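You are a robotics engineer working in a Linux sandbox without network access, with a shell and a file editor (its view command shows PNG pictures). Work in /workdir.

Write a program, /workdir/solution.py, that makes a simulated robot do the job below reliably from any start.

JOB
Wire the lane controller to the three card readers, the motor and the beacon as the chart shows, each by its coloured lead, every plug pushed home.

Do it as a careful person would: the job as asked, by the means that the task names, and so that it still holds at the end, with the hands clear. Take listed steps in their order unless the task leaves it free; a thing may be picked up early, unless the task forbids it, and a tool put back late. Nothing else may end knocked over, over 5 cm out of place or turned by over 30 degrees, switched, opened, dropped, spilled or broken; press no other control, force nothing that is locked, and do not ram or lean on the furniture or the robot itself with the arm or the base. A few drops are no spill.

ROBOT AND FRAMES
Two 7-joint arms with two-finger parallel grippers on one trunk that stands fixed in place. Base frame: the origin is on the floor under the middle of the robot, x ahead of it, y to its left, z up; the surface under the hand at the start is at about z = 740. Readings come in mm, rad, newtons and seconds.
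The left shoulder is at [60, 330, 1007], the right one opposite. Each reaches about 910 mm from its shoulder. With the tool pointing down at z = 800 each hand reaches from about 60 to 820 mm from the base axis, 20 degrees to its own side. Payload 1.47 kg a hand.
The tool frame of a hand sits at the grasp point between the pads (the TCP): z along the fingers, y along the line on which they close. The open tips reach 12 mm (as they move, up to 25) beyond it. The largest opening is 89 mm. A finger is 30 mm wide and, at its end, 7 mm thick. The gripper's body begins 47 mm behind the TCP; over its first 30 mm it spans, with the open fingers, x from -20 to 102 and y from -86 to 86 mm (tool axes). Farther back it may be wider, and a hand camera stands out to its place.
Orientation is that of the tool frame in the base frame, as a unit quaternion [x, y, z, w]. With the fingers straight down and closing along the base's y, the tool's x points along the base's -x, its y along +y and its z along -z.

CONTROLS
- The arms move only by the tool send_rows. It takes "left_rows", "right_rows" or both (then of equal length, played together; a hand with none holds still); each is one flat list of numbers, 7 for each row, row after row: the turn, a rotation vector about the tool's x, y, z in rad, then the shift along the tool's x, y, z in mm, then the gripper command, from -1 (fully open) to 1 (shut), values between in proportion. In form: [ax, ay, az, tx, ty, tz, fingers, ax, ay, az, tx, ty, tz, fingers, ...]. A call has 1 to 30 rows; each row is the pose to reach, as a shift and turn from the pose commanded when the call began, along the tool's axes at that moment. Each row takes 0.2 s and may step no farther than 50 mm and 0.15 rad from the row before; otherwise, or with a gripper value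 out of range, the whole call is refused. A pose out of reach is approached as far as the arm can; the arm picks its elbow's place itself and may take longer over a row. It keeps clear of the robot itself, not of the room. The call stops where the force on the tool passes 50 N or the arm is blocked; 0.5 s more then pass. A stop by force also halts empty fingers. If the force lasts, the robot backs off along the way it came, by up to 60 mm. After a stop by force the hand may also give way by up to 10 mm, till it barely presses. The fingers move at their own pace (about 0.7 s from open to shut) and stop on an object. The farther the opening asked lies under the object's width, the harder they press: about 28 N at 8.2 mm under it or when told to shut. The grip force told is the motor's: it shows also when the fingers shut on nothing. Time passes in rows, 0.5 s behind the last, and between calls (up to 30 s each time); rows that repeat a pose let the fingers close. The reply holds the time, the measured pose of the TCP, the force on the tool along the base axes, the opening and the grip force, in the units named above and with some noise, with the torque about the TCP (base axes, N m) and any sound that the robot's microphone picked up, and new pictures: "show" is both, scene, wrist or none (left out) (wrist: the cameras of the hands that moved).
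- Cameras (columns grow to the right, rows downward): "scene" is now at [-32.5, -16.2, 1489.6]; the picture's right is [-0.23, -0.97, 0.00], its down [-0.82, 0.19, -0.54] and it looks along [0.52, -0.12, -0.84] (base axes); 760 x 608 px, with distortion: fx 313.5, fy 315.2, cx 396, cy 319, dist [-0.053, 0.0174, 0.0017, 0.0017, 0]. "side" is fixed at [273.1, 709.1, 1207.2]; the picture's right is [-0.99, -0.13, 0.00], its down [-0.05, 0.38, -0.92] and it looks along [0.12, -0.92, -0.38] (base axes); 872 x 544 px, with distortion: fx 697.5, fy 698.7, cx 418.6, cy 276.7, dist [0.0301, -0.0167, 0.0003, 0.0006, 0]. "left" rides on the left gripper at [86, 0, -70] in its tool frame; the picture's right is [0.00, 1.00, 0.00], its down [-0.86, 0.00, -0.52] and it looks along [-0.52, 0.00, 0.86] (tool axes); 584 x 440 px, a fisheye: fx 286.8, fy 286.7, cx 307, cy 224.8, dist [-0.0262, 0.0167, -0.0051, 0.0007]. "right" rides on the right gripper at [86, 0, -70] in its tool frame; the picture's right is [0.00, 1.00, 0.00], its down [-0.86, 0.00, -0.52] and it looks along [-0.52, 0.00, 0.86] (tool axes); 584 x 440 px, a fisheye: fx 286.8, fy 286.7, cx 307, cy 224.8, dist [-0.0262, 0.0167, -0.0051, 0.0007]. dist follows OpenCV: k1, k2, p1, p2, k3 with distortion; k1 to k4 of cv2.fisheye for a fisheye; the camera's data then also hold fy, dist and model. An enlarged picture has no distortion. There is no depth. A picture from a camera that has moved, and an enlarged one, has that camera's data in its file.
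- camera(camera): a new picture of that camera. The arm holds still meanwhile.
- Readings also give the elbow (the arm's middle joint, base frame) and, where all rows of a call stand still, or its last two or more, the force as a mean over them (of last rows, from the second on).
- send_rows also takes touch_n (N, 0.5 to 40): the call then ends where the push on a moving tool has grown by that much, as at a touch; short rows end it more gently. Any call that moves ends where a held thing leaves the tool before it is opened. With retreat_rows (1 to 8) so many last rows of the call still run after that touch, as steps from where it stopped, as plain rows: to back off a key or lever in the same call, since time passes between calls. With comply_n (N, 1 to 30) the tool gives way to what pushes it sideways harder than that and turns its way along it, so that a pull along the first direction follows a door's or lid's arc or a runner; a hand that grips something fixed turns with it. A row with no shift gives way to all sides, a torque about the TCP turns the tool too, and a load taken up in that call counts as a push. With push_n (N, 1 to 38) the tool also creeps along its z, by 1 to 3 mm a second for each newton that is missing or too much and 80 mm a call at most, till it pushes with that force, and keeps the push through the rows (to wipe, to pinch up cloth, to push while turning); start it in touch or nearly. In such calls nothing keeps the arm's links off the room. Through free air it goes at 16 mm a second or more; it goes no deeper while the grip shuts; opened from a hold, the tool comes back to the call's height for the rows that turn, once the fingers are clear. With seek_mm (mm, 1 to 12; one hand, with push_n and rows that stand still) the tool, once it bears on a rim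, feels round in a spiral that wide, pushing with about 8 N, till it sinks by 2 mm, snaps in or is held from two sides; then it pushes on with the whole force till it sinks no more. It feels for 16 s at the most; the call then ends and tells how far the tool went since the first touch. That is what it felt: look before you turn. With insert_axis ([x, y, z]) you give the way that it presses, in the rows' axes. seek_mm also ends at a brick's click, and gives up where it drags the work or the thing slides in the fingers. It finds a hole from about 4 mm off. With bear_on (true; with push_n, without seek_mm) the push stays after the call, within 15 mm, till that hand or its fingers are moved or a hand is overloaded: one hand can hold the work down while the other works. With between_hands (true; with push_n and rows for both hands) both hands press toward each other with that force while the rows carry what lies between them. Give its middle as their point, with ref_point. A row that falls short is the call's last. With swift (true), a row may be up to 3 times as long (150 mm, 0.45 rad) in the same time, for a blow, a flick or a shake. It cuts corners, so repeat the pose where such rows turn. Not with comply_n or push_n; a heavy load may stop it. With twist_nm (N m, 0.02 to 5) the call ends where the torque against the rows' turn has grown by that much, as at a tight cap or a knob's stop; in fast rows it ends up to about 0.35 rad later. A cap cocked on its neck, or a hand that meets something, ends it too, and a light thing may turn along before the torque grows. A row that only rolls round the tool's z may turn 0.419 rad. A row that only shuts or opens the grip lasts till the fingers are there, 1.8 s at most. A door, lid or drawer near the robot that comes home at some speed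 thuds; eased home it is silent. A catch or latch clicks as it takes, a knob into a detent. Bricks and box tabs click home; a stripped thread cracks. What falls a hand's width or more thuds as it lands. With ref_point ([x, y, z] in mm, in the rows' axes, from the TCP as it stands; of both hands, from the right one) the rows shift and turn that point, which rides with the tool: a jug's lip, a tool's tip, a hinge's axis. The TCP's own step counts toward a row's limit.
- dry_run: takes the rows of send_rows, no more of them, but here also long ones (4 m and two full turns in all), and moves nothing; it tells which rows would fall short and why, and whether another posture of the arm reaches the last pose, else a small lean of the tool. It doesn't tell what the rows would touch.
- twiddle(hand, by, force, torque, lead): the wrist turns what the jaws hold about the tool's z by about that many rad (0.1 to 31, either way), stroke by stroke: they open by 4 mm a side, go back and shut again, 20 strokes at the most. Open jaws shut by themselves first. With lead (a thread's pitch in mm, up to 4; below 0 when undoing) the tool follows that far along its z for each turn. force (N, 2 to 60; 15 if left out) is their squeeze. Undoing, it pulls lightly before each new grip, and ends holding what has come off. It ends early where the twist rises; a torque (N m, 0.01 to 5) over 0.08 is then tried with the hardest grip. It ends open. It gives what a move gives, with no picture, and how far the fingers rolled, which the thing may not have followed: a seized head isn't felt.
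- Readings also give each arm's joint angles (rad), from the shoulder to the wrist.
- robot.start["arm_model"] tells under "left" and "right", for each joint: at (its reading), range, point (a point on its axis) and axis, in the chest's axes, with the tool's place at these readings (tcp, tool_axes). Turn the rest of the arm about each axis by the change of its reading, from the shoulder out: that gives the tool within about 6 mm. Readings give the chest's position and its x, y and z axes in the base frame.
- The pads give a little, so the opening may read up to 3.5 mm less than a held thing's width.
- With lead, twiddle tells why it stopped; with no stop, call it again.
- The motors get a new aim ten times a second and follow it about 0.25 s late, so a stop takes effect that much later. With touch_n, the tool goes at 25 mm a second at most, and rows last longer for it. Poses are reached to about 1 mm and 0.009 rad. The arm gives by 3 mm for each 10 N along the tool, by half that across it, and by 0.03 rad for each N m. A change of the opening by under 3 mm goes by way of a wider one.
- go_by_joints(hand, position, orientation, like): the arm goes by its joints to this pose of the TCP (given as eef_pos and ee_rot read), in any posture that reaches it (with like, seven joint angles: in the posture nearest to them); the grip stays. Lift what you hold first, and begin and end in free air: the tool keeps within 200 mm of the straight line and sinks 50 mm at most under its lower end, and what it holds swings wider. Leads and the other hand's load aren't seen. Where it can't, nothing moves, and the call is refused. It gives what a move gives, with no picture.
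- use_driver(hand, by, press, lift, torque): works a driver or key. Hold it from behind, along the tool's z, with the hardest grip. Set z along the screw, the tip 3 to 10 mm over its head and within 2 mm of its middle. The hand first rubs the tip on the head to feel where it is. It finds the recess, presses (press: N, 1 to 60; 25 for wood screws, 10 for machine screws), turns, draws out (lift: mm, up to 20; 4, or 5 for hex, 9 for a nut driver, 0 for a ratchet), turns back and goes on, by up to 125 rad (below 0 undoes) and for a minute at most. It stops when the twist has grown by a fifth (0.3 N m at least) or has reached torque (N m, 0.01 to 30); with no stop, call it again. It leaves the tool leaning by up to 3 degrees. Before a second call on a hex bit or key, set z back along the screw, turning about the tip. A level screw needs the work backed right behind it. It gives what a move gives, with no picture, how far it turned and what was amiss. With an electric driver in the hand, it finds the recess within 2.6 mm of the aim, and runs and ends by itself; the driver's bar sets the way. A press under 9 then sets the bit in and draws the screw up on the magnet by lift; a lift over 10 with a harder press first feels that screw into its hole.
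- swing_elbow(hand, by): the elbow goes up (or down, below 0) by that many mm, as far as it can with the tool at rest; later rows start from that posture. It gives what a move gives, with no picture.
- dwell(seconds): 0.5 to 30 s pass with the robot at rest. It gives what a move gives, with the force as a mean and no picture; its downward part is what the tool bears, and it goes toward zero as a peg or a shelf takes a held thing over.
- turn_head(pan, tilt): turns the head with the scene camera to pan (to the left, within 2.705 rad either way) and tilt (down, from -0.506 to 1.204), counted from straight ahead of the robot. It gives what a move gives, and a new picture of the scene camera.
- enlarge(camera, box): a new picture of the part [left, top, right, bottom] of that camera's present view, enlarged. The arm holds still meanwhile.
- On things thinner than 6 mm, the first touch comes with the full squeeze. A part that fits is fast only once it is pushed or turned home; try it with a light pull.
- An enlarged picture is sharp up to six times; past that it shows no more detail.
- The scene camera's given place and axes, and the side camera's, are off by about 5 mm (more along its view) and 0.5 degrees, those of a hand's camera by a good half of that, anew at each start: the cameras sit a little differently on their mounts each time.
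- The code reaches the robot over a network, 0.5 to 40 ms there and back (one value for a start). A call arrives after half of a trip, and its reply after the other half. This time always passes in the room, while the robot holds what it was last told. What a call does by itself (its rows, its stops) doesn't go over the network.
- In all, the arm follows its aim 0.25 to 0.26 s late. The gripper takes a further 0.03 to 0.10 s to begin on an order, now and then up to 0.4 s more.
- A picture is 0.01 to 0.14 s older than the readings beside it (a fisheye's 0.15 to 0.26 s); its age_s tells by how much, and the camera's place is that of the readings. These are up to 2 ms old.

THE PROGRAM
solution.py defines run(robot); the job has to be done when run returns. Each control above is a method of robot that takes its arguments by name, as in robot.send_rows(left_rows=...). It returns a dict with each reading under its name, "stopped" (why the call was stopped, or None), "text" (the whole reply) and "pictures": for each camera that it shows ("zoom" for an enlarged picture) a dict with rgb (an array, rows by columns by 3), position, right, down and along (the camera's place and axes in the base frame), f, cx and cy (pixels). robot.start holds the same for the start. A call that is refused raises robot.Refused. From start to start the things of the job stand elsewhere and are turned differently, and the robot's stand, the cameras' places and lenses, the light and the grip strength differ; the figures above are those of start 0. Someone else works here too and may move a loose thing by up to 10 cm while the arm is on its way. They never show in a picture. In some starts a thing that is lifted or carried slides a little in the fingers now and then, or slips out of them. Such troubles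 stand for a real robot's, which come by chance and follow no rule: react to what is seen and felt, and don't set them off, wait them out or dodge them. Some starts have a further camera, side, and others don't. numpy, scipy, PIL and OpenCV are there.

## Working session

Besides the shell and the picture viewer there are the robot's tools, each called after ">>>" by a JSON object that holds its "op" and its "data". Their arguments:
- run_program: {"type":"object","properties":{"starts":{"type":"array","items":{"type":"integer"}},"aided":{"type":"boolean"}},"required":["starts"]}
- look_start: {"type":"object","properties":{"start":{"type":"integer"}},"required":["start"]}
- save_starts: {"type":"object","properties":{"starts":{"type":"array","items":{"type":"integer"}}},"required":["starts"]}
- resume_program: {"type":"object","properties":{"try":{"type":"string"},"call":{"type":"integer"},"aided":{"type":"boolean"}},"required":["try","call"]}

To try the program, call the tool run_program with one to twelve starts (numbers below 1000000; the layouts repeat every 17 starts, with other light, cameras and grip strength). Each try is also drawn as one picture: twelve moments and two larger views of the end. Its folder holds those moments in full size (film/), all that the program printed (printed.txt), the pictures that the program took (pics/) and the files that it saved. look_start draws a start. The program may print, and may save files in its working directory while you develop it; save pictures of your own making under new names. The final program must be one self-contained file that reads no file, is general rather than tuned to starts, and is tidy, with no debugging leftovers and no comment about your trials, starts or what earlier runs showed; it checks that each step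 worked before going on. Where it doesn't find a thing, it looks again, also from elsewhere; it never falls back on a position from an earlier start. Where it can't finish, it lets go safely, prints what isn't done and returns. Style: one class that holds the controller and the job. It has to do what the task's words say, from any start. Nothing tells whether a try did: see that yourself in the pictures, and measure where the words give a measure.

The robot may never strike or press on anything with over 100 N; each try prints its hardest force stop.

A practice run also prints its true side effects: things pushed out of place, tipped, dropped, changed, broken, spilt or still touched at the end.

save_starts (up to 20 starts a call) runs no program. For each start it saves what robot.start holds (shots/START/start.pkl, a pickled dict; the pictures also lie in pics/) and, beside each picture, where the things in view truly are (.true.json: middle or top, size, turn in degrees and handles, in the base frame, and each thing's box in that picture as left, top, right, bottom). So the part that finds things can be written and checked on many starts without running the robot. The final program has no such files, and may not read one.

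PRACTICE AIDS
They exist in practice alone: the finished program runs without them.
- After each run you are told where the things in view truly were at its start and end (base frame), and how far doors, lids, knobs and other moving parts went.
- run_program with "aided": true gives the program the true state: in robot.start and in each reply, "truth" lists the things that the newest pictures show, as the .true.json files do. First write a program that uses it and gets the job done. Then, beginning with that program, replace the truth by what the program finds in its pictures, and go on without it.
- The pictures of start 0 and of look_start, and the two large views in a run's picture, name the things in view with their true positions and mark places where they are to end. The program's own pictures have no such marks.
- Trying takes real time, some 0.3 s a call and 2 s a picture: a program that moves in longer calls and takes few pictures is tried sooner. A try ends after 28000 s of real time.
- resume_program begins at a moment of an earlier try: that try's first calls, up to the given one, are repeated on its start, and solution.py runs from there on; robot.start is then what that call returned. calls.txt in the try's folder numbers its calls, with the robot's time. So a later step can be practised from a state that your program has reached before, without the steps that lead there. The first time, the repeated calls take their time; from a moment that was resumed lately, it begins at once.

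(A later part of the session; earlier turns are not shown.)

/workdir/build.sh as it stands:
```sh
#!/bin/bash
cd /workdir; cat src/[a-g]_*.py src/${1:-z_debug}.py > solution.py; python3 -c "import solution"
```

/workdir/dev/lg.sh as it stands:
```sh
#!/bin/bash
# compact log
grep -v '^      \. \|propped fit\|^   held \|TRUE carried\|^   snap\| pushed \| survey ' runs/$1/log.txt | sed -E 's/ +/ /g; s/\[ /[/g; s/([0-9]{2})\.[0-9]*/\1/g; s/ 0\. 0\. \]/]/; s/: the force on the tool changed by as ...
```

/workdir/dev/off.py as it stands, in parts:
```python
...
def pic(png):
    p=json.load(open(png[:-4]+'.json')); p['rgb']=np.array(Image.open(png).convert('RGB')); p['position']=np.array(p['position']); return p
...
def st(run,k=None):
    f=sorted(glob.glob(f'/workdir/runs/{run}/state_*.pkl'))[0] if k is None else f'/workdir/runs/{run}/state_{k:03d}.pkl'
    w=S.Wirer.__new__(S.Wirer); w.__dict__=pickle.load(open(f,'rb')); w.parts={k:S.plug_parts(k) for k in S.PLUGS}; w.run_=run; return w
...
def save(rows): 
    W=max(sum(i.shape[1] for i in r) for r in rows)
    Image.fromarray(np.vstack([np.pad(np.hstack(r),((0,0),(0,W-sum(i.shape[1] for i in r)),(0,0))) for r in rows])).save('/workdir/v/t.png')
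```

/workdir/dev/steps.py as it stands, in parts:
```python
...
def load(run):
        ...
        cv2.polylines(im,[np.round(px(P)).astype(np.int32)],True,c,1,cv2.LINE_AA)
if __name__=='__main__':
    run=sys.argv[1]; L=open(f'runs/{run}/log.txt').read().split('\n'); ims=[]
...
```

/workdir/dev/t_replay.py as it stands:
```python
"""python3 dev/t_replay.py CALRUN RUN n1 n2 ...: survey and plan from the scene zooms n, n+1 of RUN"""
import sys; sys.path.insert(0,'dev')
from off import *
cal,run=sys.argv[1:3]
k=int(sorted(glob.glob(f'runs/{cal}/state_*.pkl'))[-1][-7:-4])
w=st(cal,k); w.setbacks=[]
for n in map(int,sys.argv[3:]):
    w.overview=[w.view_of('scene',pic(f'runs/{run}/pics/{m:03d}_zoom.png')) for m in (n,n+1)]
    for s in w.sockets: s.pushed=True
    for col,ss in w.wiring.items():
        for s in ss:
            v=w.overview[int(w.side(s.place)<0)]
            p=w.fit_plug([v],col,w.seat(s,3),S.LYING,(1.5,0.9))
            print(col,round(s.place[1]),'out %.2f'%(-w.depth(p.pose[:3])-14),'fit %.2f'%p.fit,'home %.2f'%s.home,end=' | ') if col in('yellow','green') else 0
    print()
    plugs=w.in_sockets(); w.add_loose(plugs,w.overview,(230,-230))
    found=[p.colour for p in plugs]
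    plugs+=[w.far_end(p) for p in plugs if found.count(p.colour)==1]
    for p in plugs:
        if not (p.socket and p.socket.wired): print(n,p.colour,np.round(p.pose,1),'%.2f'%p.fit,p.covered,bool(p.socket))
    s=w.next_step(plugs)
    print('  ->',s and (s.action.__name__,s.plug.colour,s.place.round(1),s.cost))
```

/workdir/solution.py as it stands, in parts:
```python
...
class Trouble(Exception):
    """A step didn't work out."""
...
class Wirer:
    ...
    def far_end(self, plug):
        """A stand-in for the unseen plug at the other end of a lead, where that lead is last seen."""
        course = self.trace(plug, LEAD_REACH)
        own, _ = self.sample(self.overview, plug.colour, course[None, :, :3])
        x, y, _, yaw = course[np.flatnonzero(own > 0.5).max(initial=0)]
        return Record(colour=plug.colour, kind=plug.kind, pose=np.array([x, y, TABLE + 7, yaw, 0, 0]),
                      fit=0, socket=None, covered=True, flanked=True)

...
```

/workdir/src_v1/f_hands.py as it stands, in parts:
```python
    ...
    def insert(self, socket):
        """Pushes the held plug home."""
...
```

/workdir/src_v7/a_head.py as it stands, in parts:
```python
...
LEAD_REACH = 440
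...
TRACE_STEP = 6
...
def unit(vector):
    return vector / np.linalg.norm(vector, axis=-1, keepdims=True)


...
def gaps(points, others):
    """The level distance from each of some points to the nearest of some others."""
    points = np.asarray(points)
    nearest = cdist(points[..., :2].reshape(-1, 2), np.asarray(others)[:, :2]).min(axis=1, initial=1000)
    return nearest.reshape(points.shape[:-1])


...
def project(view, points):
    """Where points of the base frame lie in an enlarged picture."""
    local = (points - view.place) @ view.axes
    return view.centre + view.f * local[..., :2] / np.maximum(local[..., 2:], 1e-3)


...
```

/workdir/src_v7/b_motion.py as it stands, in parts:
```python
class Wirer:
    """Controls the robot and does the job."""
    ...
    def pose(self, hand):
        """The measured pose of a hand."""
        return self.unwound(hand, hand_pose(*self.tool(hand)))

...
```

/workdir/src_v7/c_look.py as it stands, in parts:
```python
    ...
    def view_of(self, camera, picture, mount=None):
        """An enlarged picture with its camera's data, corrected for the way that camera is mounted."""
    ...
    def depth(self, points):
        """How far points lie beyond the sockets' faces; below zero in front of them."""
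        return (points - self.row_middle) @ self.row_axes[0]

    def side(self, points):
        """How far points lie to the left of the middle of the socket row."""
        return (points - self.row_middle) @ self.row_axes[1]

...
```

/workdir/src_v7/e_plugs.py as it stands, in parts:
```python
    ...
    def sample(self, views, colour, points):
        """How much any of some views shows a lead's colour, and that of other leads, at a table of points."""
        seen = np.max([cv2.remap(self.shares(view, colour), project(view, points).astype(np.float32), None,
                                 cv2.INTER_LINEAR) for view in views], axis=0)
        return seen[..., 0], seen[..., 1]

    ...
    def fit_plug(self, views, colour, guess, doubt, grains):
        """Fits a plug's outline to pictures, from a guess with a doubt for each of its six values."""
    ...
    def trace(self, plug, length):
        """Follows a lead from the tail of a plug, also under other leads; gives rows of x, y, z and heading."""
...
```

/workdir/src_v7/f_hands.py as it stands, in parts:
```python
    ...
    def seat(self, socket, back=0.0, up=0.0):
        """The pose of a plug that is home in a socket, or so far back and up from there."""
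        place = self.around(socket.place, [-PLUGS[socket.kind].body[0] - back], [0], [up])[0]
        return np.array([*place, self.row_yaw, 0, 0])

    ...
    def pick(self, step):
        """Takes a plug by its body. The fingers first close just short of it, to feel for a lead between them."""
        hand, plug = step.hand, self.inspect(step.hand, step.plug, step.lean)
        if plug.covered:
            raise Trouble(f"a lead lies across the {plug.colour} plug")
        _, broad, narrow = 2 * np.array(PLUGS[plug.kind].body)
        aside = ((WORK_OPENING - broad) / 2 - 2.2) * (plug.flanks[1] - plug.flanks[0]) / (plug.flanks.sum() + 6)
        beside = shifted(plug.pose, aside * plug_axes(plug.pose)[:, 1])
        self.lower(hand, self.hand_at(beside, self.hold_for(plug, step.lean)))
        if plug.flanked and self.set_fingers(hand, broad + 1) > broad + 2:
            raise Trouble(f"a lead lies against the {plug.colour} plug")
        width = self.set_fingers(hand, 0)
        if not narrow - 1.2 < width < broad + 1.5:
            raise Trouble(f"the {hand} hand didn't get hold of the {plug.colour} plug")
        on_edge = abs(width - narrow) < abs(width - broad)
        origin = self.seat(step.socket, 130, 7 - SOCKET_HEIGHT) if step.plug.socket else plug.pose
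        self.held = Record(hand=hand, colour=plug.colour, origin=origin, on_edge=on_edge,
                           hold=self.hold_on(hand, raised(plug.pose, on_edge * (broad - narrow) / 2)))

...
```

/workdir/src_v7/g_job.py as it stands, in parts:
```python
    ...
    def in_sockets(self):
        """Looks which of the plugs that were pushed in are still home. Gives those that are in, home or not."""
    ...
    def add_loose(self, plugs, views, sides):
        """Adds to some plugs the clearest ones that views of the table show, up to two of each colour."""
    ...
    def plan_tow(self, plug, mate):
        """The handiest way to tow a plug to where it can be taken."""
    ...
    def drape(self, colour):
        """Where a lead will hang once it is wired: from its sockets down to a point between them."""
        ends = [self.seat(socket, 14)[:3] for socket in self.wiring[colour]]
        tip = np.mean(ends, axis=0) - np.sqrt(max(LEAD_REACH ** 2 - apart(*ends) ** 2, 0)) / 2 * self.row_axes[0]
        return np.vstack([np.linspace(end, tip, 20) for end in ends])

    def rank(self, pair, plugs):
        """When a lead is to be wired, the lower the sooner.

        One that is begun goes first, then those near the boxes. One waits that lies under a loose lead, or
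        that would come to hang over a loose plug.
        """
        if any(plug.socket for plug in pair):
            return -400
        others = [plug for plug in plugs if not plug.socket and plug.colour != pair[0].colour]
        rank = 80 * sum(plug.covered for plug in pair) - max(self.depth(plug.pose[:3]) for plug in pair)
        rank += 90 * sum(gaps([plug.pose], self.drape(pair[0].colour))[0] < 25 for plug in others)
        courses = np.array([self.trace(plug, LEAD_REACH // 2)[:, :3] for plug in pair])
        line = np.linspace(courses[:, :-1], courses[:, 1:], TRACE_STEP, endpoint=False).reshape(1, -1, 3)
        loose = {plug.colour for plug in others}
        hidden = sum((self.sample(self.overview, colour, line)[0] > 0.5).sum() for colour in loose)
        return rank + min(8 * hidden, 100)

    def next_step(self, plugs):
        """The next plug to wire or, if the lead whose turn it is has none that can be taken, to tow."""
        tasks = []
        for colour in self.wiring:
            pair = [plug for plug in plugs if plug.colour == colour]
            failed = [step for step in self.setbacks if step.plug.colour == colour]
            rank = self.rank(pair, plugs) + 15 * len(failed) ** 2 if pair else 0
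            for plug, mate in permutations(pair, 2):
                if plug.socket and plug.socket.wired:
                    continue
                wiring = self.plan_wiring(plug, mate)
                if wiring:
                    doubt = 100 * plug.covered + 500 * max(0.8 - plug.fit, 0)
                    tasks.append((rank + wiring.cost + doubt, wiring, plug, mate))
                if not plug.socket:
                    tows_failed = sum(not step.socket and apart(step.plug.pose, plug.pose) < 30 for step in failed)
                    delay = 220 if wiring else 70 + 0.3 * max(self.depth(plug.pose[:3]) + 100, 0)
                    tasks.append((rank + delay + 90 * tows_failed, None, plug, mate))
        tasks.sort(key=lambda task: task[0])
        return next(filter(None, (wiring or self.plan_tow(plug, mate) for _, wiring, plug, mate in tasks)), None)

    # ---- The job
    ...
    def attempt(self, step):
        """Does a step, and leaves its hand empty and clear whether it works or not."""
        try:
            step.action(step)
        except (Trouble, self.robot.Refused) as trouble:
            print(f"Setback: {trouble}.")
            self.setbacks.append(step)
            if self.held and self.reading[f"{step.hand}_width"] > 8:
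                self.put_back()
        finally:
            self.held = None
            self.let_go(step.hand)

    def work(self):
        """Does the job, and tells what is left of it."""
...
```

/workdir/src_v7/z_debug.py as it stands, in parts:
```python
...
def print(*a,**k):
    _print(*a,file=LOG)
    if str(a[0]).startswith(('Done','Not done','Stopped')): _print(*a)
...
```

```bash
cd /workdir && cat dev/outs.py; dev/lg.sh 046_start1183 | tail -75; rm -f v/t.png; python3 dev/steps.py 046_start1183 9 24
```

```text
import sys; sys.path.insert(0,'dev')
from steps import *
for run in sys.argv[1:]:
    T={}
    for k,w,pp in load(run):
        for p in w.plugs:
            if p.socket: T.setdefault((p.colour[0],[id(s) for s in w.sockets].index(id(p.socket))),[]).append(-w.depth(p.pose[:3])-14)
    print(run,' '.join('%s%d %.1f(%+.1f%+.1f)'%(*key,v[0],min(v)-v[0],max(v)-v[0]) for key,v in sorted(T.items(),key=lambda kv:kv[0][1])))
 #105 took 16 asked 0 27
#118 TOW yellow [670 59 747 276] fit 0.90 left at [669 107 743 456 ] grip [667 108 769 679 31 0. ] to [576 162 769 -33 31 0. ] crowd 1 cost 211 cpu 1.8
 #124 lowered miss [0.2 0.6 0.1 0.1 0.1 0.2] [0.1, 0.8, 0.4]
 #125 took 2.8 asked 0 27
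#133 WIRE yellow [606 127 747 285] fit 0.91 -> 3 left 0.26
 #138 inspected yellow [606 127 747 284] fit 0.93
 #141 lowered miss [0.3 0.7 -0.1 -0. 0.1 0.2] [-0.5, 0.3, 0.2]
 #142 took 15 asked 0 27
#154 WIRE blue [554 199 747 291] fit 0.95 -> 0 left 0.26
 #159 inspected blue [553 199 747 291] fit 0.83
 #162 lowered miss [0.6 -0.3 0.2 -0.3 0.1 0.1] [0.0, -0.6, 0.2]
 #163 took 13 asked 0 27
 #170 took 8.1 asked 0 27
 #174 took 16 asked 0 28
#190 WIRE blue [503 184 747 272] fit 0.96 -> 5 left 0.26
 #195 inspected blue [503 184 747 272] fit 0.92
 #198 lowered miss [0.3 0.2 0.7 0. 0.1 -0. ] [0.3, 0.3, -0.1]
 #199 took 16 asked 0 27
#211 WIRE red [462 31 747 56] fit 0.90 -> 9 right 0.26
 #216 inspected red [462 30 747 56] fit 0.92
 #219 lowered miss [0.3 -0.9 0.3 0.2 -0.1 0.1] [0.2, 0.0, -0.7]
 #220 took 14 asked 0 27
#233 WIRE red [431 50 747 96] fit 0.90 -> 6 left 0.26
 #238 inspected red [432 50 747 97] fit 0.91
 #241 lowered miss [0.4 0.2 0.3 -0. 0.2 -0.1] [0.2, -0.2, 0.7]
 #242 took 13 asked 0 28
#255 WIRE green [467 224 747 203] fit 0.78 fl -> 2 left 0.1
 #260 inspected green [466 224 747 204] fit 0.83 fl
 !#262 send_rows stopped in row 6 (left hand) touch [] [([-0.3, 0.0, 0.5], 24)] []
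Setback: the left hand met something.
#268 WIRE green [467 224 747 203] fit 0.79 fl -> 2 left 0.1
 #273 inspected green [467 224 747 204] fit 0.84 fl
 !#275 send_rows stopped in row 7 (left hand) touch [] [([-0.7, -0.6, 1.1], 24)] []
Setback: the left hand met something.
#281 TOW green [467 224 747 203] fit 0.79 fl left at [583 350 743 424] grip [585 355 768 424 14 0. ] to [617 492 768 80 14 0. ] crowd 0 cost 263 cpu 1.2
Setback: the green lead doesn't lie free where it was to be pinched.
#290 WIRE green [467 224 747 203] fit 0.78 fl -> 2 left 0.1
 #295 inspected green [467 223 747 204] fit 0.83 fl
 !#297 send_rows stopped in row 6 (left hand) touch [] [([-0.6, -0.3, -0.1], 24)] []
Setback: the left hand met something.
#303 TOW green [467 223 747 203] fit 0.77 fl left at [567 318 743 428] grip [568 315 769 471 31 0. ] to [470 435 769 120 31 0. ] crowd 3 cost 336 cpu 1.1
 #309 lowered miss [0.4 -0.2 2. 0.2 -0.1 0.1] [-0.1, 0.2, 5.5]
 #310 took 2.5 asked 0 28
#318 WIRE green [553 282 747 309] fit 0.87 COV fl -> 2 left 0.1
 #323 inspected green [547 280 755 309 4.7 0. ] fit 0.88 COV fl
Setback: a lead lies across the green plug.
#329 WIRE green [553 249 747 276] fit 0.82 COV fl -> 2 left 0.1
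 #337 inspected green [551 251 747 458] fit 0.77 COV fl
Setback: a lead lies across the green plug.
#343 TOW green [553 282 747 309] fit 0.87 COV fl left at [505 335 743 489] grip [502 339 768 489 14 0. ] to [426 389 768 140 14 0. ] crowd 0 cost 101 cpu 1.2
 #349 lowered miss [-0.3 0. -0.3 -0.2 0.3 -0.1] [0.5, 0.3, 0.7]
 #350 took 2.8 asked 0 27
#358 WIRE green [474 305 747 305] fit 0.91 -> 2 left 0.26
 #363 inspected green [474 305 747 305] fit 0.93
 #366 lowered miss [-0.8 -0.4 -0.2 0.3 -0.3 0. ] [0.5, -0.2, -0.2]
 #367 took 16 asked 0 28
#379 WIRE green [555 245 747 259] fit 0.89 COV fl -> 4 left 0.1
 #384 inspected green [554 245 747 259] fit 0.90 COV fl
Setback: a lead lies across the green plug.
#390 TOW green [555 245 747 259] fit 0.90 COV fl left at [566 316 743 453] grip [565 321 768 453 14 0. ] to [593 499 768 93 14 0. ] crowd 0 cost 172 cpu 0.8
 #396 lowered miss [-0.2 -0.3 -0.1 -0.1 0.1 0.1] [-0.1, -0.5, 1.1]
 #397 took 3.1 asked 0 27
#405 WIRE green [611 414 747 323] fit 0.92 -> 4 left 0.26
 #410 inspected green [611 414 747 322] fit 0.93
 #413 lowered miss [0.5 0.6 0.2 -0.2 -0.3 0.3] [-0.5, 0.4, -0.7]
 #414 took 15 asked 0 27
#427 WIRE blue [698 430 779 -0.] fit 0.88 IN -> 0 left 0.26
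 #430 inspected blue [699 428 779 4.7] fit 0.92
 #433 lowered miss [-0.4 -0.9 -0.4 0.2 -0.1 0.3] [0.4, 0.8, 0.3]
 #434 took 16 asked 0 28
#443 WIRE blue [698 80 779 -0.] fit 0.79 IN -> 5 left 0.26
 #446 inspected blue [700 80 779 -1.6] fit 0.90
 #449 lowered miss [0.4 0.8 -0.3 0.3 0.1 -0.3] [-0.4, -0.2, 0.2]
 #450 took 15 asked 0 27
Done: every plug is home.
```

View /workdir/v/t.png

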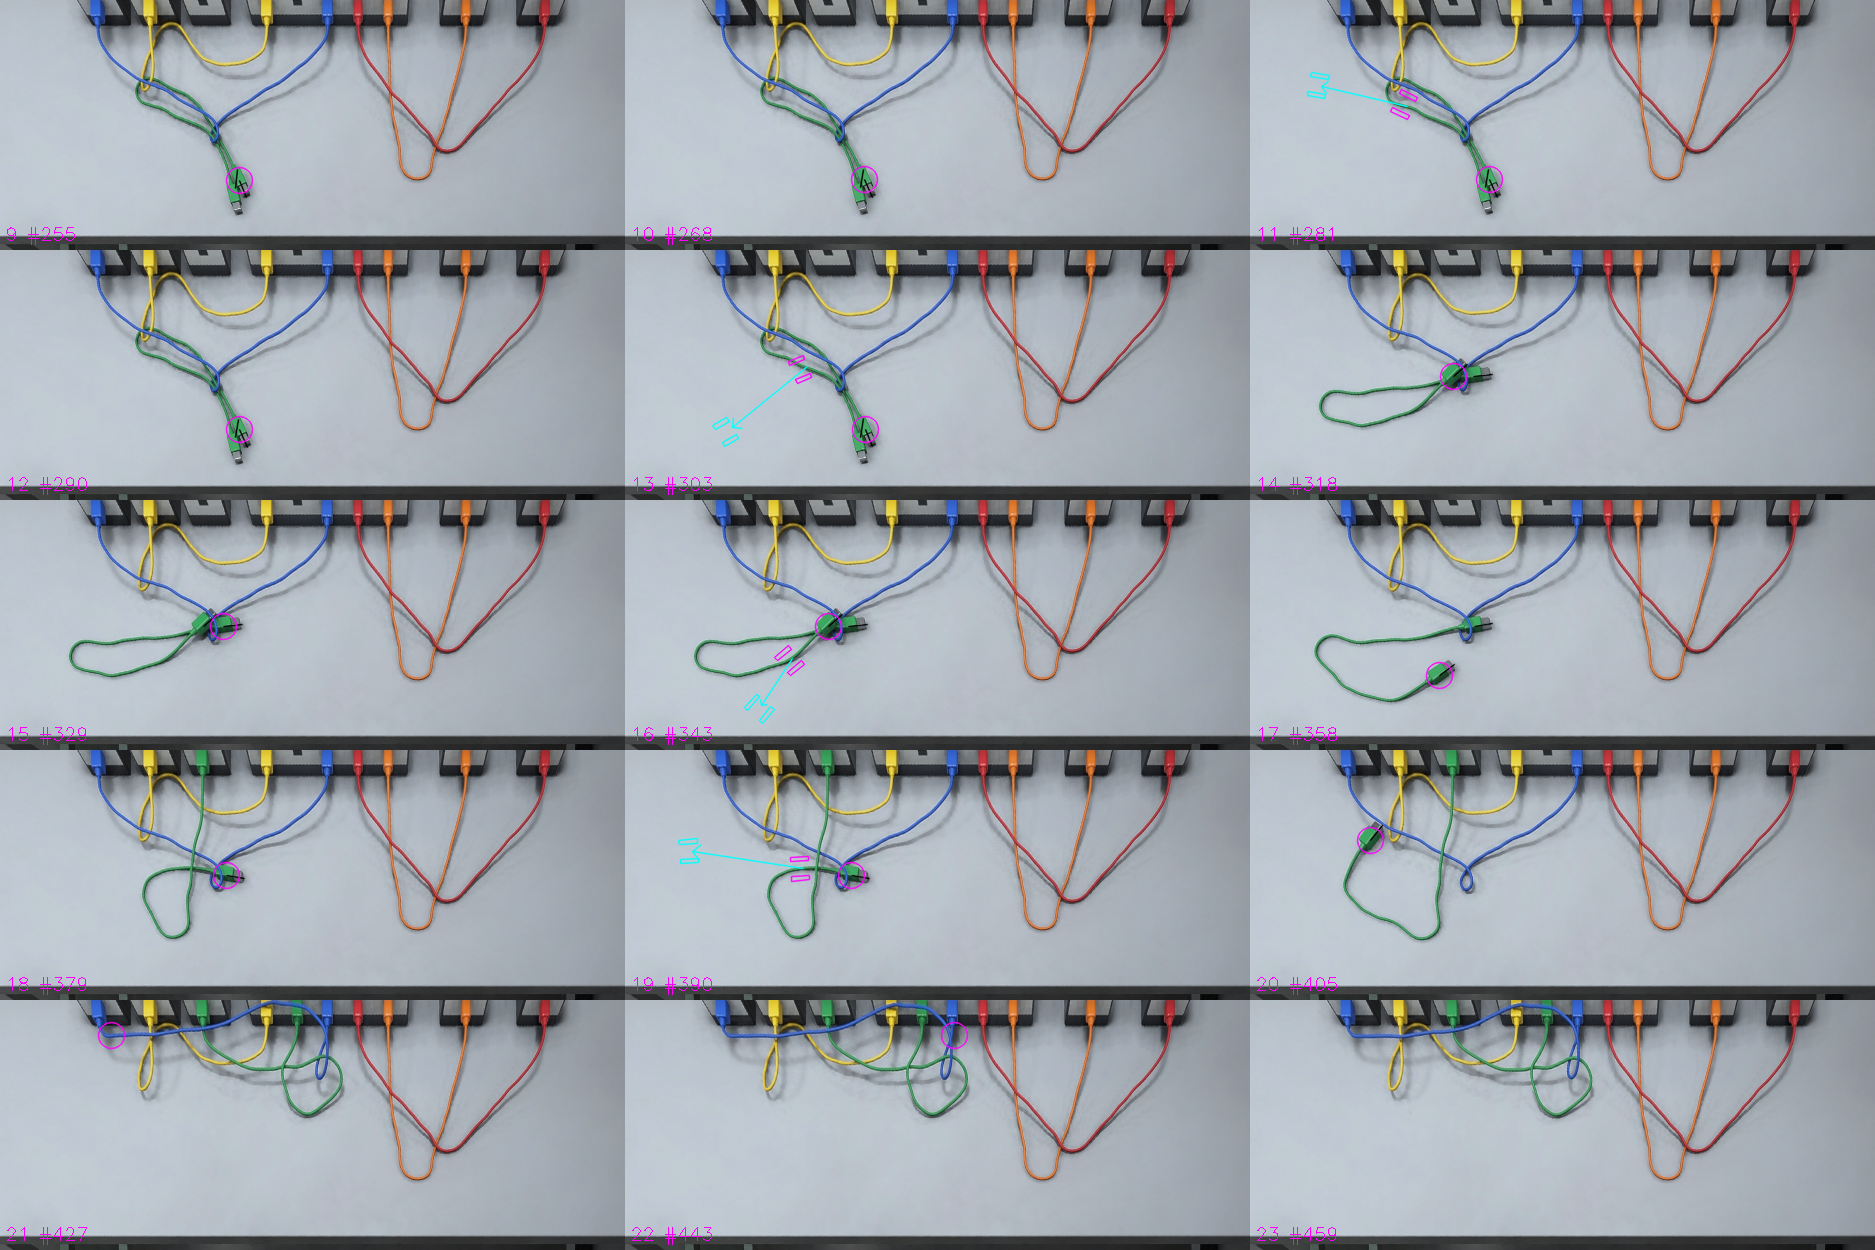

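```bash
cd /workdir && cat > dev/t_front.py <<'E'
import sys; sys.path.insert(0,'dev')
from steps import *
from multiprocessing import Pool
orig=S.Wirer.patch
def measure(w,v,col,s,front):
    def patch(self,view,colour,place,grain):
        p=orig(self,view,colour,place,grain)
        if front:
            a,b=S.project(view,np.array([w.seat(s,0)[:3],s.place]))
            p.known=p.known&((p.pixels-a)@S.unit(b-a)>-front*p.scale)
        return p
    S.Wirer.patch=patch
    p=w.fit_plug([v],col,w.seat(s,3),S.LYING,(1.5,0.9))
    return -w.depth(p.pose[:3])-14,p.fit
def one(run):
    T={}
    for k,w,pp in load(run):
        views=[w.view_of('scene',pic(p)) for p in pp]
        for col,ss in w.wiring.items():
            for s in ss:
                if s.pushed and s.home is not None and s.home>-9:
                    v=views[int(w.side(s.place)<0)]
                    T.setdefault((col,round(s.place[1])),[]).append([measure(w,v,col,s,f) for f in (0,0.01,4)])
    return run,{k:np.array(v) for k,v in T.items()}
if __name__=='__main__':
    with Pool(4) as P:
        for run,T in P.imap(one,sys.argv[1:]):
            rise=np.array([(v[:,:,0]-v[0,:,0]).max(0) for v in T.values()]); first=np.array([v[0,:,0] for v in T.values()])
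            print(run,'most rise',rise.max(0),'first min',first.min(0),'max',first.max(0),'least fit',np.min([v[:,:,1].min(0) for v in T.values()],0),flush=True)
E
nproc; OMP_NUM_THREADS=1 python3 dev/t_front.py 046_start1183 $(ls runs | grep '^043')
```

```text
2
046_start1183 most rise [2.62 1.22 1.19] first min [-0.95 -2.9  -2.85] max [ 0.5  -0.87 -0.88] least fit [0.76 0.87 0.88]
043_start1117 most rise [0.47 0.46 0.46] first min [-0.8  -2.6  -2.56] max [1.82 0.14 0.15] least fit [0.8 0.9 0.9]
043_start1118 most rise [0.6  0.54 0.49] first min [-1.11 -2.92 -2.87] max [ 0.16 -0.82 -0.82] least fit [0.81 0.86 0.87]
043_start1119 most rise [5.04 5.8  5.52] first min [-1.31 -9.03 -8.66] max [ 0.39 -0.49 -0.49] least fit [0.77 0.82 0.85]
043_start1120 most rise [0.5  0.28 0.28] first min [-0.92 -2.9  -2.87] max [ 0.06 -0.51 -0.51] least fit [0.79 0.87 0.87]
043_start1121 most rise [1.09 0.61 0.63] first min [-1.57 -2.94 -2.94] max [ 0.02 -0.6  -0.6 ] least fit [0.82 0.9  0.91]
043_start1123 most rise [0.84 0.5  0.49] first min [-0.84 -3.18 -3.13] max [ 0.21 -0.87 -0.87] least fit [0.78 0.87 0.86]
043_start1124 most rise [0.59 0.45 0.46] first min [-1.57 -3.61 -3.58] max [ 0.11 -1.2  -1.2 ] least fit [0.77 0.89 0.88]
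043_start1126 most rise [0.52 0.4  0.41] first min [-0.95 -2.61 -2.6 ] max [-0.24 -0.71 -0.71] least fit [0.8  0.91 0.91]
043_start1128 most rise [0.86 0.4  0.4 ] first min [-1.22 -2.95 -2.94] max [ 0.78 -0.79 -0.79] least fit [0.78 0.88 0.89]
043_start1131 most rise [0.58 0.62 0.64] first min [-0.55 -2.78 -2.75] max [ 0.53 -0.46 -0.45] least fit [0.76 0.89 0.87]
043_start1132 most rise [0.69 0.37 0.38] first min [-1.58 -3.44 -3.41] max [ 0.34 -1.07 -1.07] least fit [0.8  0.9  0.91]
043_start1133 most rise [0.67 0.49 0.5 ] first min [-1.34 -2.81 -2.81] max [ 0.07 -0.61 -0.61] least fit [0.8  0.89 0.89]
```

```bash
cd /workdir && cat > dev/t_under.py <<'E'
import sys; sys.path.insert(0,'dev')
from steps import *
from multiprocessing import Pool
def one(run):
    out=[]
    for i,(k,w,pp) in enumerate(load(run)):
        w.overview=[w.view_of('scene',pic(p)) for p in pp]
        for col in w.wiring:
            pair=[p for p in w.plugs if p.colour==col]
            if sum(bool(p.socket) for p in pair)!=1: continue
            begun={p.colour for p in w.plugs if p.socket}
            loose={p.colour for p in w.plugs}-begun
            free=[p for p in pair if not p.socket]
            if not free or not loose: continue
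            c=np.array([w.trace(free[0],220)[:,:3]])
            line=np.linspace(c[:,:-1],c[:,1:],6,endpoint=False).reshape(1,-1,3)
            h={o:int((w.sample(w.overview,o,line)[0]>0.5).sum()) for o in loose}
            if max(h.values())>1: out.append((i,col,{a:b for a,b in h.items() if b}))
    return run,out
if __name__=='__main__':
    with Pool(4) as P:
        for r in P.imap(one,sys.argv[1:]): print(*r,flush=True)
E
OMP_NUM_THREADS=1 python3 dev/t_under.py 046_start1183 $(ls runs | grep '^043\|^033')
```

```text
046_start1183 [(6, 'blue', {'green': 11})]
033_start1027 []
033_start1028 []
033_start1029 []
033_start1031 [(5, 'blue', {'green': 32})]
033_start1032 []
033_start1034 []
033_start1035 []
033_start1038 []
033_start1043 []
033_start1060 []
033_start1064 [(11, 'blue', {'green': 11}), (12, 'blue', {'green': 10})]
033_start1081 [(11, 'blue', {'green': 10}), (12, 'blue', {'green': 12})]
043_start1117 [(7, 'blue', {'green': 7})]
043_start1118 []
043_start1119 []
043_start1120 []
043_start1121 []
043_start1123 []
043_start1124 []
043_start1126 []
043_start1128 []
043_start1131 []
043_start1132 [(6, 'blue', {'green': 13})]
043_start1133 [(5, 'blue', {'green': 32})]
```

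```bash
cd /workdir && python3 - <<'E'
p='src/f_hands.py'
s=open(p).read()
old="""        if plug.covered:
            raise Trouble(f"a lead lies across"""
assert old in s
s=s.replace(old,"""        if plug.covered and not step.plug.socket:
            raise Trouble(f"a lead lies across""")
open(p,'w').write(s)
p='src/g_job.py'
s=open(p).read()
old="""        tasks.sort(key=lambda task: task[0])
        return next(filter(None, (wiring or self.plan_tow(plug, mate) for _, wiring, plug, mate in tasks)), None)
"""
new="""        for _, wiring, plug, mate in sorted(tasks, key=lambda task: task[0]):
            step = wiring or self.plan_tow(plug, mate) or plug.covered and self.plan_tow(self.far_end(mate), mate)
            if step:
                return step
        return None
"""
assert old in s
s=s.replace(old,new)
open(p,'w').write(s)
E
dev/resume.sh 046_start1183 190 && cat >> solution.py <<'E'
_rank=Wirer.rank
def rank(self,pair,plugs):
    r=_rank(self,pair,plugs)
    if pair[0].colour=='green': return -900
    return r
Wirer.rank=rank
E
python3 -c "import solution"
```

```text
(no output)
```

>>> {"op": "resume_program", "data": {"try": "046_start1183", "call": 188}}

```text
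start 1183: the program ran to its end; ended at 637 s after 138 calls; force stops 0; side effects: none; picture: runs/047_start1183/film.png
truly, at the start (base frame, mm): yellow lead middle [650.0, 192.0, 743.0]; yellow plug middle [632.0, 54.0, 747.0], turned -179.0 degrees; yellow plug middle [672.0, 54.0, 747.0], turned -179.0 degrees; green lead middle [478.0, 383.0, 745.0]; green plug middle [427.0, 254.0, 747.0], turned 171.0 degrees; green plug middle [465.0, 245.0, 747.0], turned 164.0 degrees; blue lead middle [493.0, 339.0, 753.0]; blue plug middle [514.0, 185.0, 748.0], turned -120.0 degrees; blue plug middle [555.0, 198.0, 748.0], turned -114.0 degrees; red lead middle [372.0, -70.0, 736.0]; red plug middle [430.0, 54.0, 747.0], turned -34.0 degrees; red plug middle [463.0, 31.0, 747.0], turned -34.0 degrees; orange lead middle [642.0, -183.0, 743.0]; orange plug middle [577.0, -66.0, 747.0], turned 28.0 degrees; orange plug middle [612.0, -47.0, 747.0], turned 28.0 degrees
truly, at the end (base frame, mm): yellow lead middle [654.0, 305.0, 760.0]; yellow plug middle [702.0, 350.0, 780.0], turned -90.0 degrees; yellow plug middle [702.0, 172.0, 781.0], turned -90.0 degrees; green lead middle [571.0, 198.0, 757.0]; green plug middle [702.0, 126.0, 780.0], turned -90.0 degrees; green plug middle [702.0, 270.0, 780.0], turned -90.0 degrees; blue lead middle [602.0, 256.0, 766.0]; blue plug middle [702.0, 80.0, 780.0], turned 90.0 degrees; blue plug middle [702.0, 430.0, 780.0], turned 91.0 degrees; red lead middle [589.0, -108.0, 762.0]; red plug middle [701.0, 34.0, 781.0], turned -90.0 degrees; red plug middle [701.0, -250.0, 780.0], turned -90.0 degrees; orange lead middle [570.0, -64.0, 757.0]; orange plug middle [701.0, -12.0, 780.0], turned -90.0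 degrees; orange plug middle [701.0, -130.0, 780.0], turned -90.0 degrees
Done: every plug is home.
steps 7 tows 1 setbacks 1
```

```bash
cd /workdir && ./build.sh z_debug; dev/lg.sh 047_start1183 | head -40; rm -f v/t.png; python3 dev/steps.py 047_start1183 0 6
```

```text
#2 WIRE green [465 246 747 254] fit 0.92 -> 2 left 0.26
 #7 inspected green [464 246 747 254] fit 0.92
 #10 lowered miss [0. 0.7 0.2 -0.2 0. -0. ] [-0.1, 0.4, 0.8]
 #11 took 16 asked 0 28
#24 WIRE green [426 256 747 258] fit 0.90 -> 4 left 0.26
 #29 inspected green [426 256 747 257] fit 0.92
 #32 lowered miss [-0.7 -0.9 -0.2 0.2 -0.1 0.4] [-0.7, -0.2, 0.1]
 #33 took 16 asked 0 27
#46 WIRE blue [502 184 747 268] fit 0.94 COV fl -> 5 left 0.1
 #51 inspected blue [502 185 747 268] fit 0.91 COV fl
Setback: a lead lies across the blue plug.
#57 TOW blue [502 184 747 268] fit 0.94 COV fl left at [507 280 743 448] grip [507 275 768 628 14 0. ] to [486 378 768 -82 14 0. ] crowd 0 cost 147 cpu 1.0
 #63 lowered miss [0.1 0.2 0.2 0.4 0.4 0.2] [0.0, 0.2, 1.0]
 #64 took 3.3 asked 0 27
#72 WIRE blue [498 290 747 265] fit 0.92 -> 5 left 0.26
 #77 inspected blue [498 290 747 264] fit 0.93
 #80 lowered miss [-0.1 -0.3 0.1 -0.2 -0.2 -0. ] [-0.1, 0.1, 0.5]
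 #81 took 15 asked 0 27
#94 WIRE red [462 31 747 56] fit 0.90 -> 9 right 0.26
 #99 inspected red [463 30 747 56] fit 0.91
 #102 lowered miss [0. 0.2 0.2 -0. 0.3 -0.2] [-0.6, 0.4, 0.8]
 #103 took 13 asked 0 28
#116 WIRE red [431 50 747 96] fit 0.90 -> 6 left 0.26
 #121 inspected red [431 50 747 97] fit 0.90
 #124 lowered miss [1.2 -0.1 0.1 0.2 0.1 -0.2] [-0.2, 0.4, -0.1]
 #125 took 14 asked 0 28
Done: every plug is home.
```

View /workdir/v/t.png

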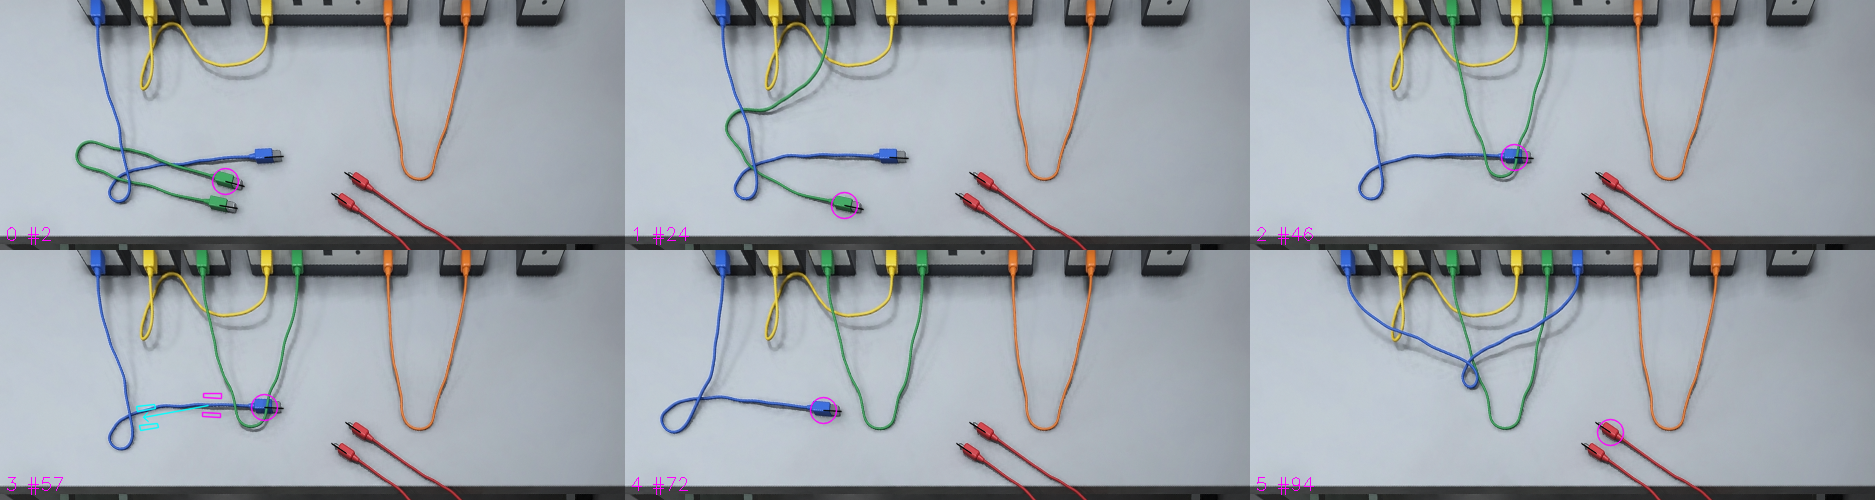

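```bash
cd /workdir && rm -f v/t.png; python3 dev/steps.py 043_start1133 4,5,6 && cp v/t.png v/a.png && python3 dev/steps.py 043_start1117 6,7,8 && cp v/t.png v/b.png && python3 dev/steps.py 043_start1132 5,6,7 && python3 - <<'E'
from PIL import Image
import numpy as np
Image.fromarray(np.vstack([np.array(Image.open(f'v/{n}.png')) for n in 'abt'])).save('v/t.png')
E
```

```text
(no output)
```

View /workdir/v/t.png

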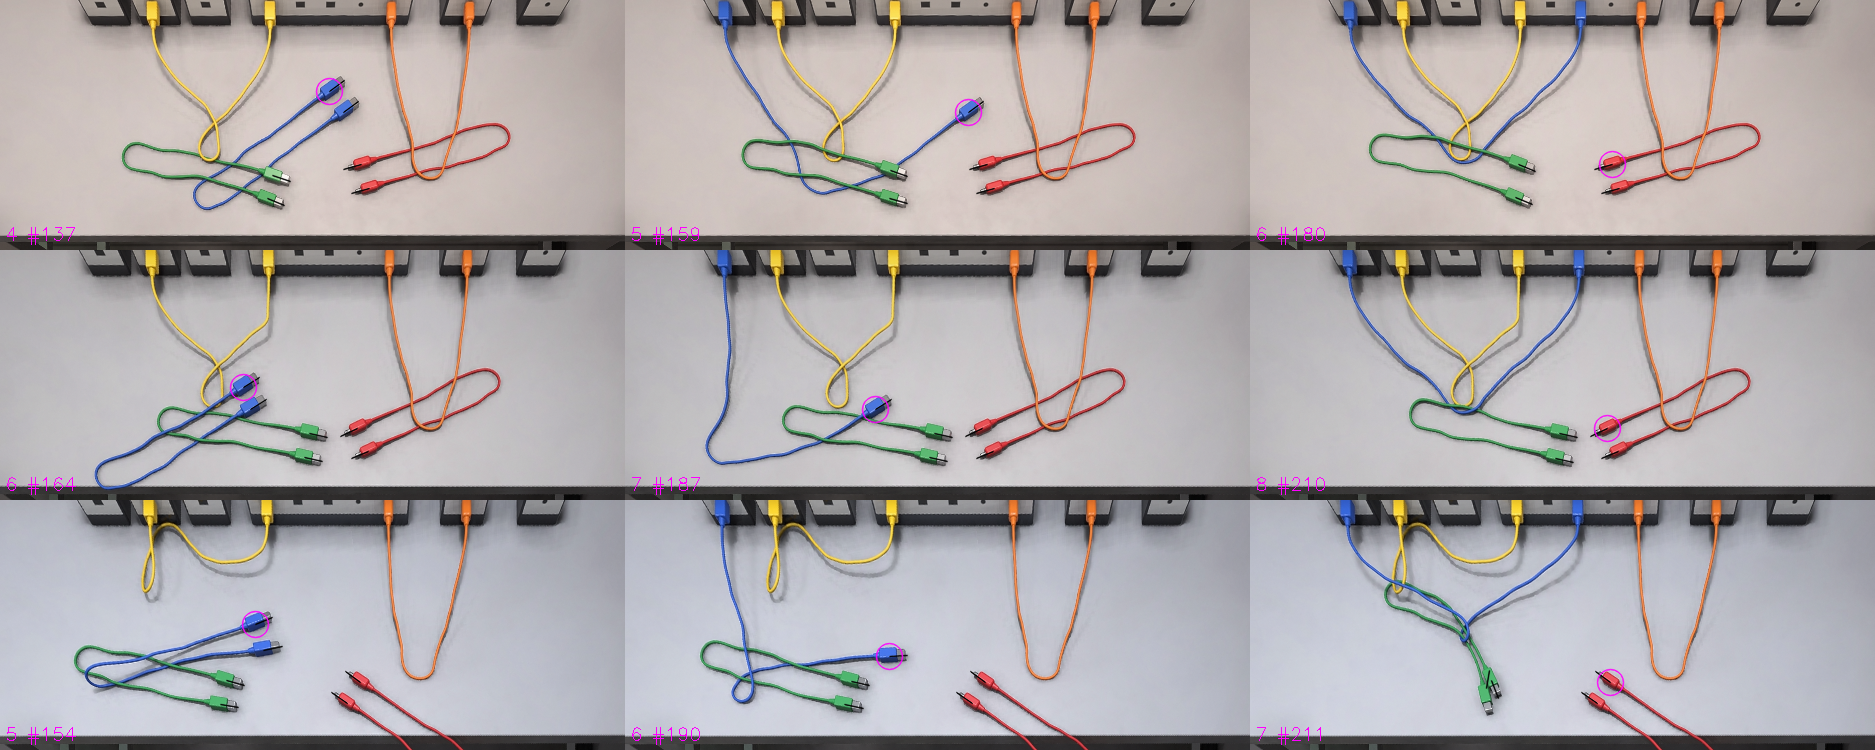

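```bash
cd /workdir && python3 - <<'E'
p='src/g_job.py'
s=open(p).read()
a=s.index('    def rank(self, pair, plugs):')
b=s.index('    def next_step(self, plugs):')
new='''    def hidden(self, plug, others):
        """How much of a plug's half of its lead lies under the leads of some other plugs."""
        course = self.trace(plug, LEAD_REACH // 2)[:, :3]
        line = np.linspace(course[:-1], course[1:], TRACE_STEP, endpoint=False).reshape(1, -1, 3)
        return sum((self.sample(self.overview, colour, line)[0] > 0.5).sum()
                   for colour in {other.colour for other in others})

    def loops_round(self, plug, others):
        """Whether a plug's lead passes under and over another one, round which wiring it would draw a noose."""
        pairs = (pair for pair in combinations(others, 2) if pair[0].colour == pair[1].colour)
        return any(self.hidden(plug, pair) > 2 and all(self.hidden(end, [plug]) > 2 for end in pair) for pair in pairs)

    def rank(self, pair, plugs):
        """When a lead is to be wired, the lower the sooner.

        One that is begun goes first, then those near the boxes. One waits that would catch a loose lead in a
        noose, that lies under a loose lead, or that would come to hang over a loose plug.
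        """
        colour, loose = pair[0].colour, [plug for plug in pair if not plug.socket]
        others = [plug for plug in plugs if not plug.socket and plug.colour != colour]
        if len(loose) < 2:
            return 600 if any(self.loops_round(plug, others) for plug in loose) else -400 - 150 * (colour == self.in_hand)
        return (80 * sum(plug.covered for plug in pair) - max(self.depth(plug.pose[:3]) for plug in pair)
                + 90 * sum(gaps([plug.pose], self.drape(colour))[0] < 25 for plug in others)
                + min(8 * sum(self.hidden(plug, others) for plug in pair), 100))

'''
new=new.replace('''            return 600 if any(self.loops_round(plug, others) for plug in loose) else -400 - 150 * (colour == self.in_hand)
''','''            waits = any(self.loops_round(plug, others) for plug in loose)
            return 600 if waits else -400 - 150 * (colour == self.last_colour)
''')
s=s[:a]+new+s[b:]
old='''        try:
            step.action(step)
'''
assert old in s
s=s.replace(old,'''        self.last_colour = step.plug.colour
'''+old)
open(p,'w').write(s)
p='src/a_head.py'
s=open(p).read()
s=s.replace('''        self.held = None
        self.snaps = 0
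''','''        self.held = None
        self.last_colour = None
        self.snaps = 0
''')
open(p,'w').write(s)
E
./build.sh z_debug; awk 'length>120' src/[a-g]*.py
cat > dev/t_noose.py <<'E'
import sys; sys.path.insert(0,'dev')
from steps import *
from multiprocessing import Pool
def one(run):
    out=[]
    for i,(k,w,pp) in enumerate(load(run)):
        w.overview=[w.view_of('scene',pic(p)) for p in pp]; w.last_colour=None
        for col in w.wiring:
            pair=[p for p in w.plugs if p.colour==col]
            if sum(bool(p.socket) for p in pair)!=1 or len(pair)<2: continue
            free=[p for p in pair if not p.socket][0]
            others=[p for p in w.plugs if not p.socket and p.colour!=col]
            if w.hidden(free,others)>1: out.append((i,col,int(w.hidden(free,others)),[int(w.hidden(o,[free])) for o in others],w.rank(pair,w.plugs)))
    return run,out
if __name__=='__main__':
    with Pool(2) as P:
        for r in P.imap(one,sys.argv[1:]):
            if r[1]: print(*r,flush=True)
E
OMP_NUM_THREADS=1 python3 dev/t_noose.py 046_start1183 $(ls runs | grep '^043\|^033\|^027')
cat >> dev/t_replay.py <<'E'
E
sed -i 's/w=st(cal,k); w.setbacks=\[\]/w=st(cal,k); w.setbacks=[]; w.last_colour=None/' dev/t_replay.py; python3 dev/t_replay.py 046_start1183 045_start1183 225 | tail -9
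```

```text
046_start1183 [(6, 'blue', 11, [5, 5, 0, 0], 600)]
027_start1025 [(3, 'yellow', 4, [0, 0, 0, 0, 0, 0], -400), (4, 'yellow', 4, [0, 0, 0, 0, 0, 0], -400)]
027_start1026 [(17, 'yellow', 2, [0, 6, 4], -400), (17, 'blue', 4, [0, 0, 0], -400), (19, 'green', 6, [0], -400)]
027_start1030 [(13, 'blue', 11, [5, 6, 0, 0, 0, 0], 600), (14, 'blue', 9, [6, 6, 0, 0, 0, 0], 600)]
027_start1037 [(7, 'blue', 3, [0, 0], -400), (8, 'blue', 3, [0, 0], -400), (9, 'blue', 9, [0, 0], -400)]
027_start1047 [(11, 'blue', 12, [4, 5], 600), (12, 'blue', 10, [0, 0], -400)]
027_start1050 [(9, 'yellow', 4, [0, 0, 0], -400)]
033_start1031 [(5, 'blue', 32, [0, 0, 0, 0], -400)]
033_start1064 [(11, 'blue', 11, [5, 6], 600), (12, 'blue', 10, [9, 0], -400)]
033_start1081 [(11, 'blue', 10, [6, 6], 600), (12, 'blue', 12, [8, 1], -400)]
043_start1117 [(7, 'blue', 7, [7, 0, 0, 0], -400)]
043_start1132 [(6, 'blue', 13, [5, 5, 0, 0], 600)]
043_start1133 [(5, 'blue', 32, [0, 0, 0, 0], -400)]
yellow 172 out -0.77 fit 0.83 home -0.95 | yellow 350 out 0.05 fit 0.83 home -0.31 | green 126 out 2.47 fit 0.00 home -0.57 | green 270 out 2.55 fit 0.00 home -0.44 | 
225 green [464.7 246.3 747.    4.5   0.    0. ] 0.91 False False
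225 green [426.8 256.5 747.    4.5   0.    0. ] 0.89 False False
225 blue [503.6 184.5 747.    4.8   0.    0. ] 0.96 False False
225 red [462.3  31.1 747.    1.    0.    0. ] 0.90 False False
225 red [429.2  53.5 747.    1.    0.    0. ] 0.89 False False
  -> ('wire', 'red', array([462.3,  31.1, 747. ,   1. ,   0. ,   0. ]), np.float64(3.3542360215499256))
```

```bash
cd /workdir && sed -i 's/return 600 if waits/return 800 if waits/' src/g_job.py && ./build.sh z_debug && cat > dev/t_fb.py <<'E'
import sys; sys.path.insert(0,'dev')
from off import *
cal,run='046_start1183','045_start1183'
w=st(cal,int(sorted(glob.glob(f'runs/{cal}/state_*.pkl'))[-1][-7:-4])); w.last_colour=None
for n in (439,485,566):
    w.setbacks=[]
    w.overview=[w.view_of('scene',pic(f'runs/{run}/pics/{m:03d}_zoom.png')) for m in (n,n+1)]
    for s in w.sockets: s.pushed=True
    plugs=w.in_sockets(); w.add_loose(plugs,w.overview,(230,-230))
    for s in w.sockets: s.wired=s.pushed
    for i in range(5):
        s=w.next_step(plugs); print(n,s and (s.action.__name__,s.plug.colour,s.place.round(),round(s.cost)))
        if not s: break
        w.setbacks.append(s)
E
python3 dev/t_fb.py
```

```text
439 ('tow', 'green', array([556., 367., 743.,   3.]), 58)
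439 ('tow', 'green', array([521., 359., 743.,   4.]), 84)
439 ('tow', 'green', array([493., 337., 743.,   4.]), 124)
439 ('tow', 'green', array([471., 309., 743.,   4.]), 169)
439 ('tow', 'green', array([451., 279., 743.,   5.]), 465)
485 ('tow', 'green', array([555., 367., 743.,   3.]), 56)
485 ('tow', 'green', array([520., 359., 743.,   3.]), 82)
485 ('tow', 'green', array([493., 336., 743.,   4.]), 125)
485 ('tow', 'green', array([470., 308., 743.,   4.]), 167)
485 ('tow', 'green', array([452., 279., 743.,   5.]), 467)
566 ('tow', 'green', array([556., 367., 743.,   3.]), 56)
566 ('tow', 'green', array([521., 359., 743.,   3.]), 82)
566 ('tow', 'green', array([493., 336., 743.,   4.]), 124)
566 ('tow', 'green', array([471., 308., 743.,   4.]), 167)
566 ('tow', 'green', array([452., 279., 743.,   5.]), 457)
```

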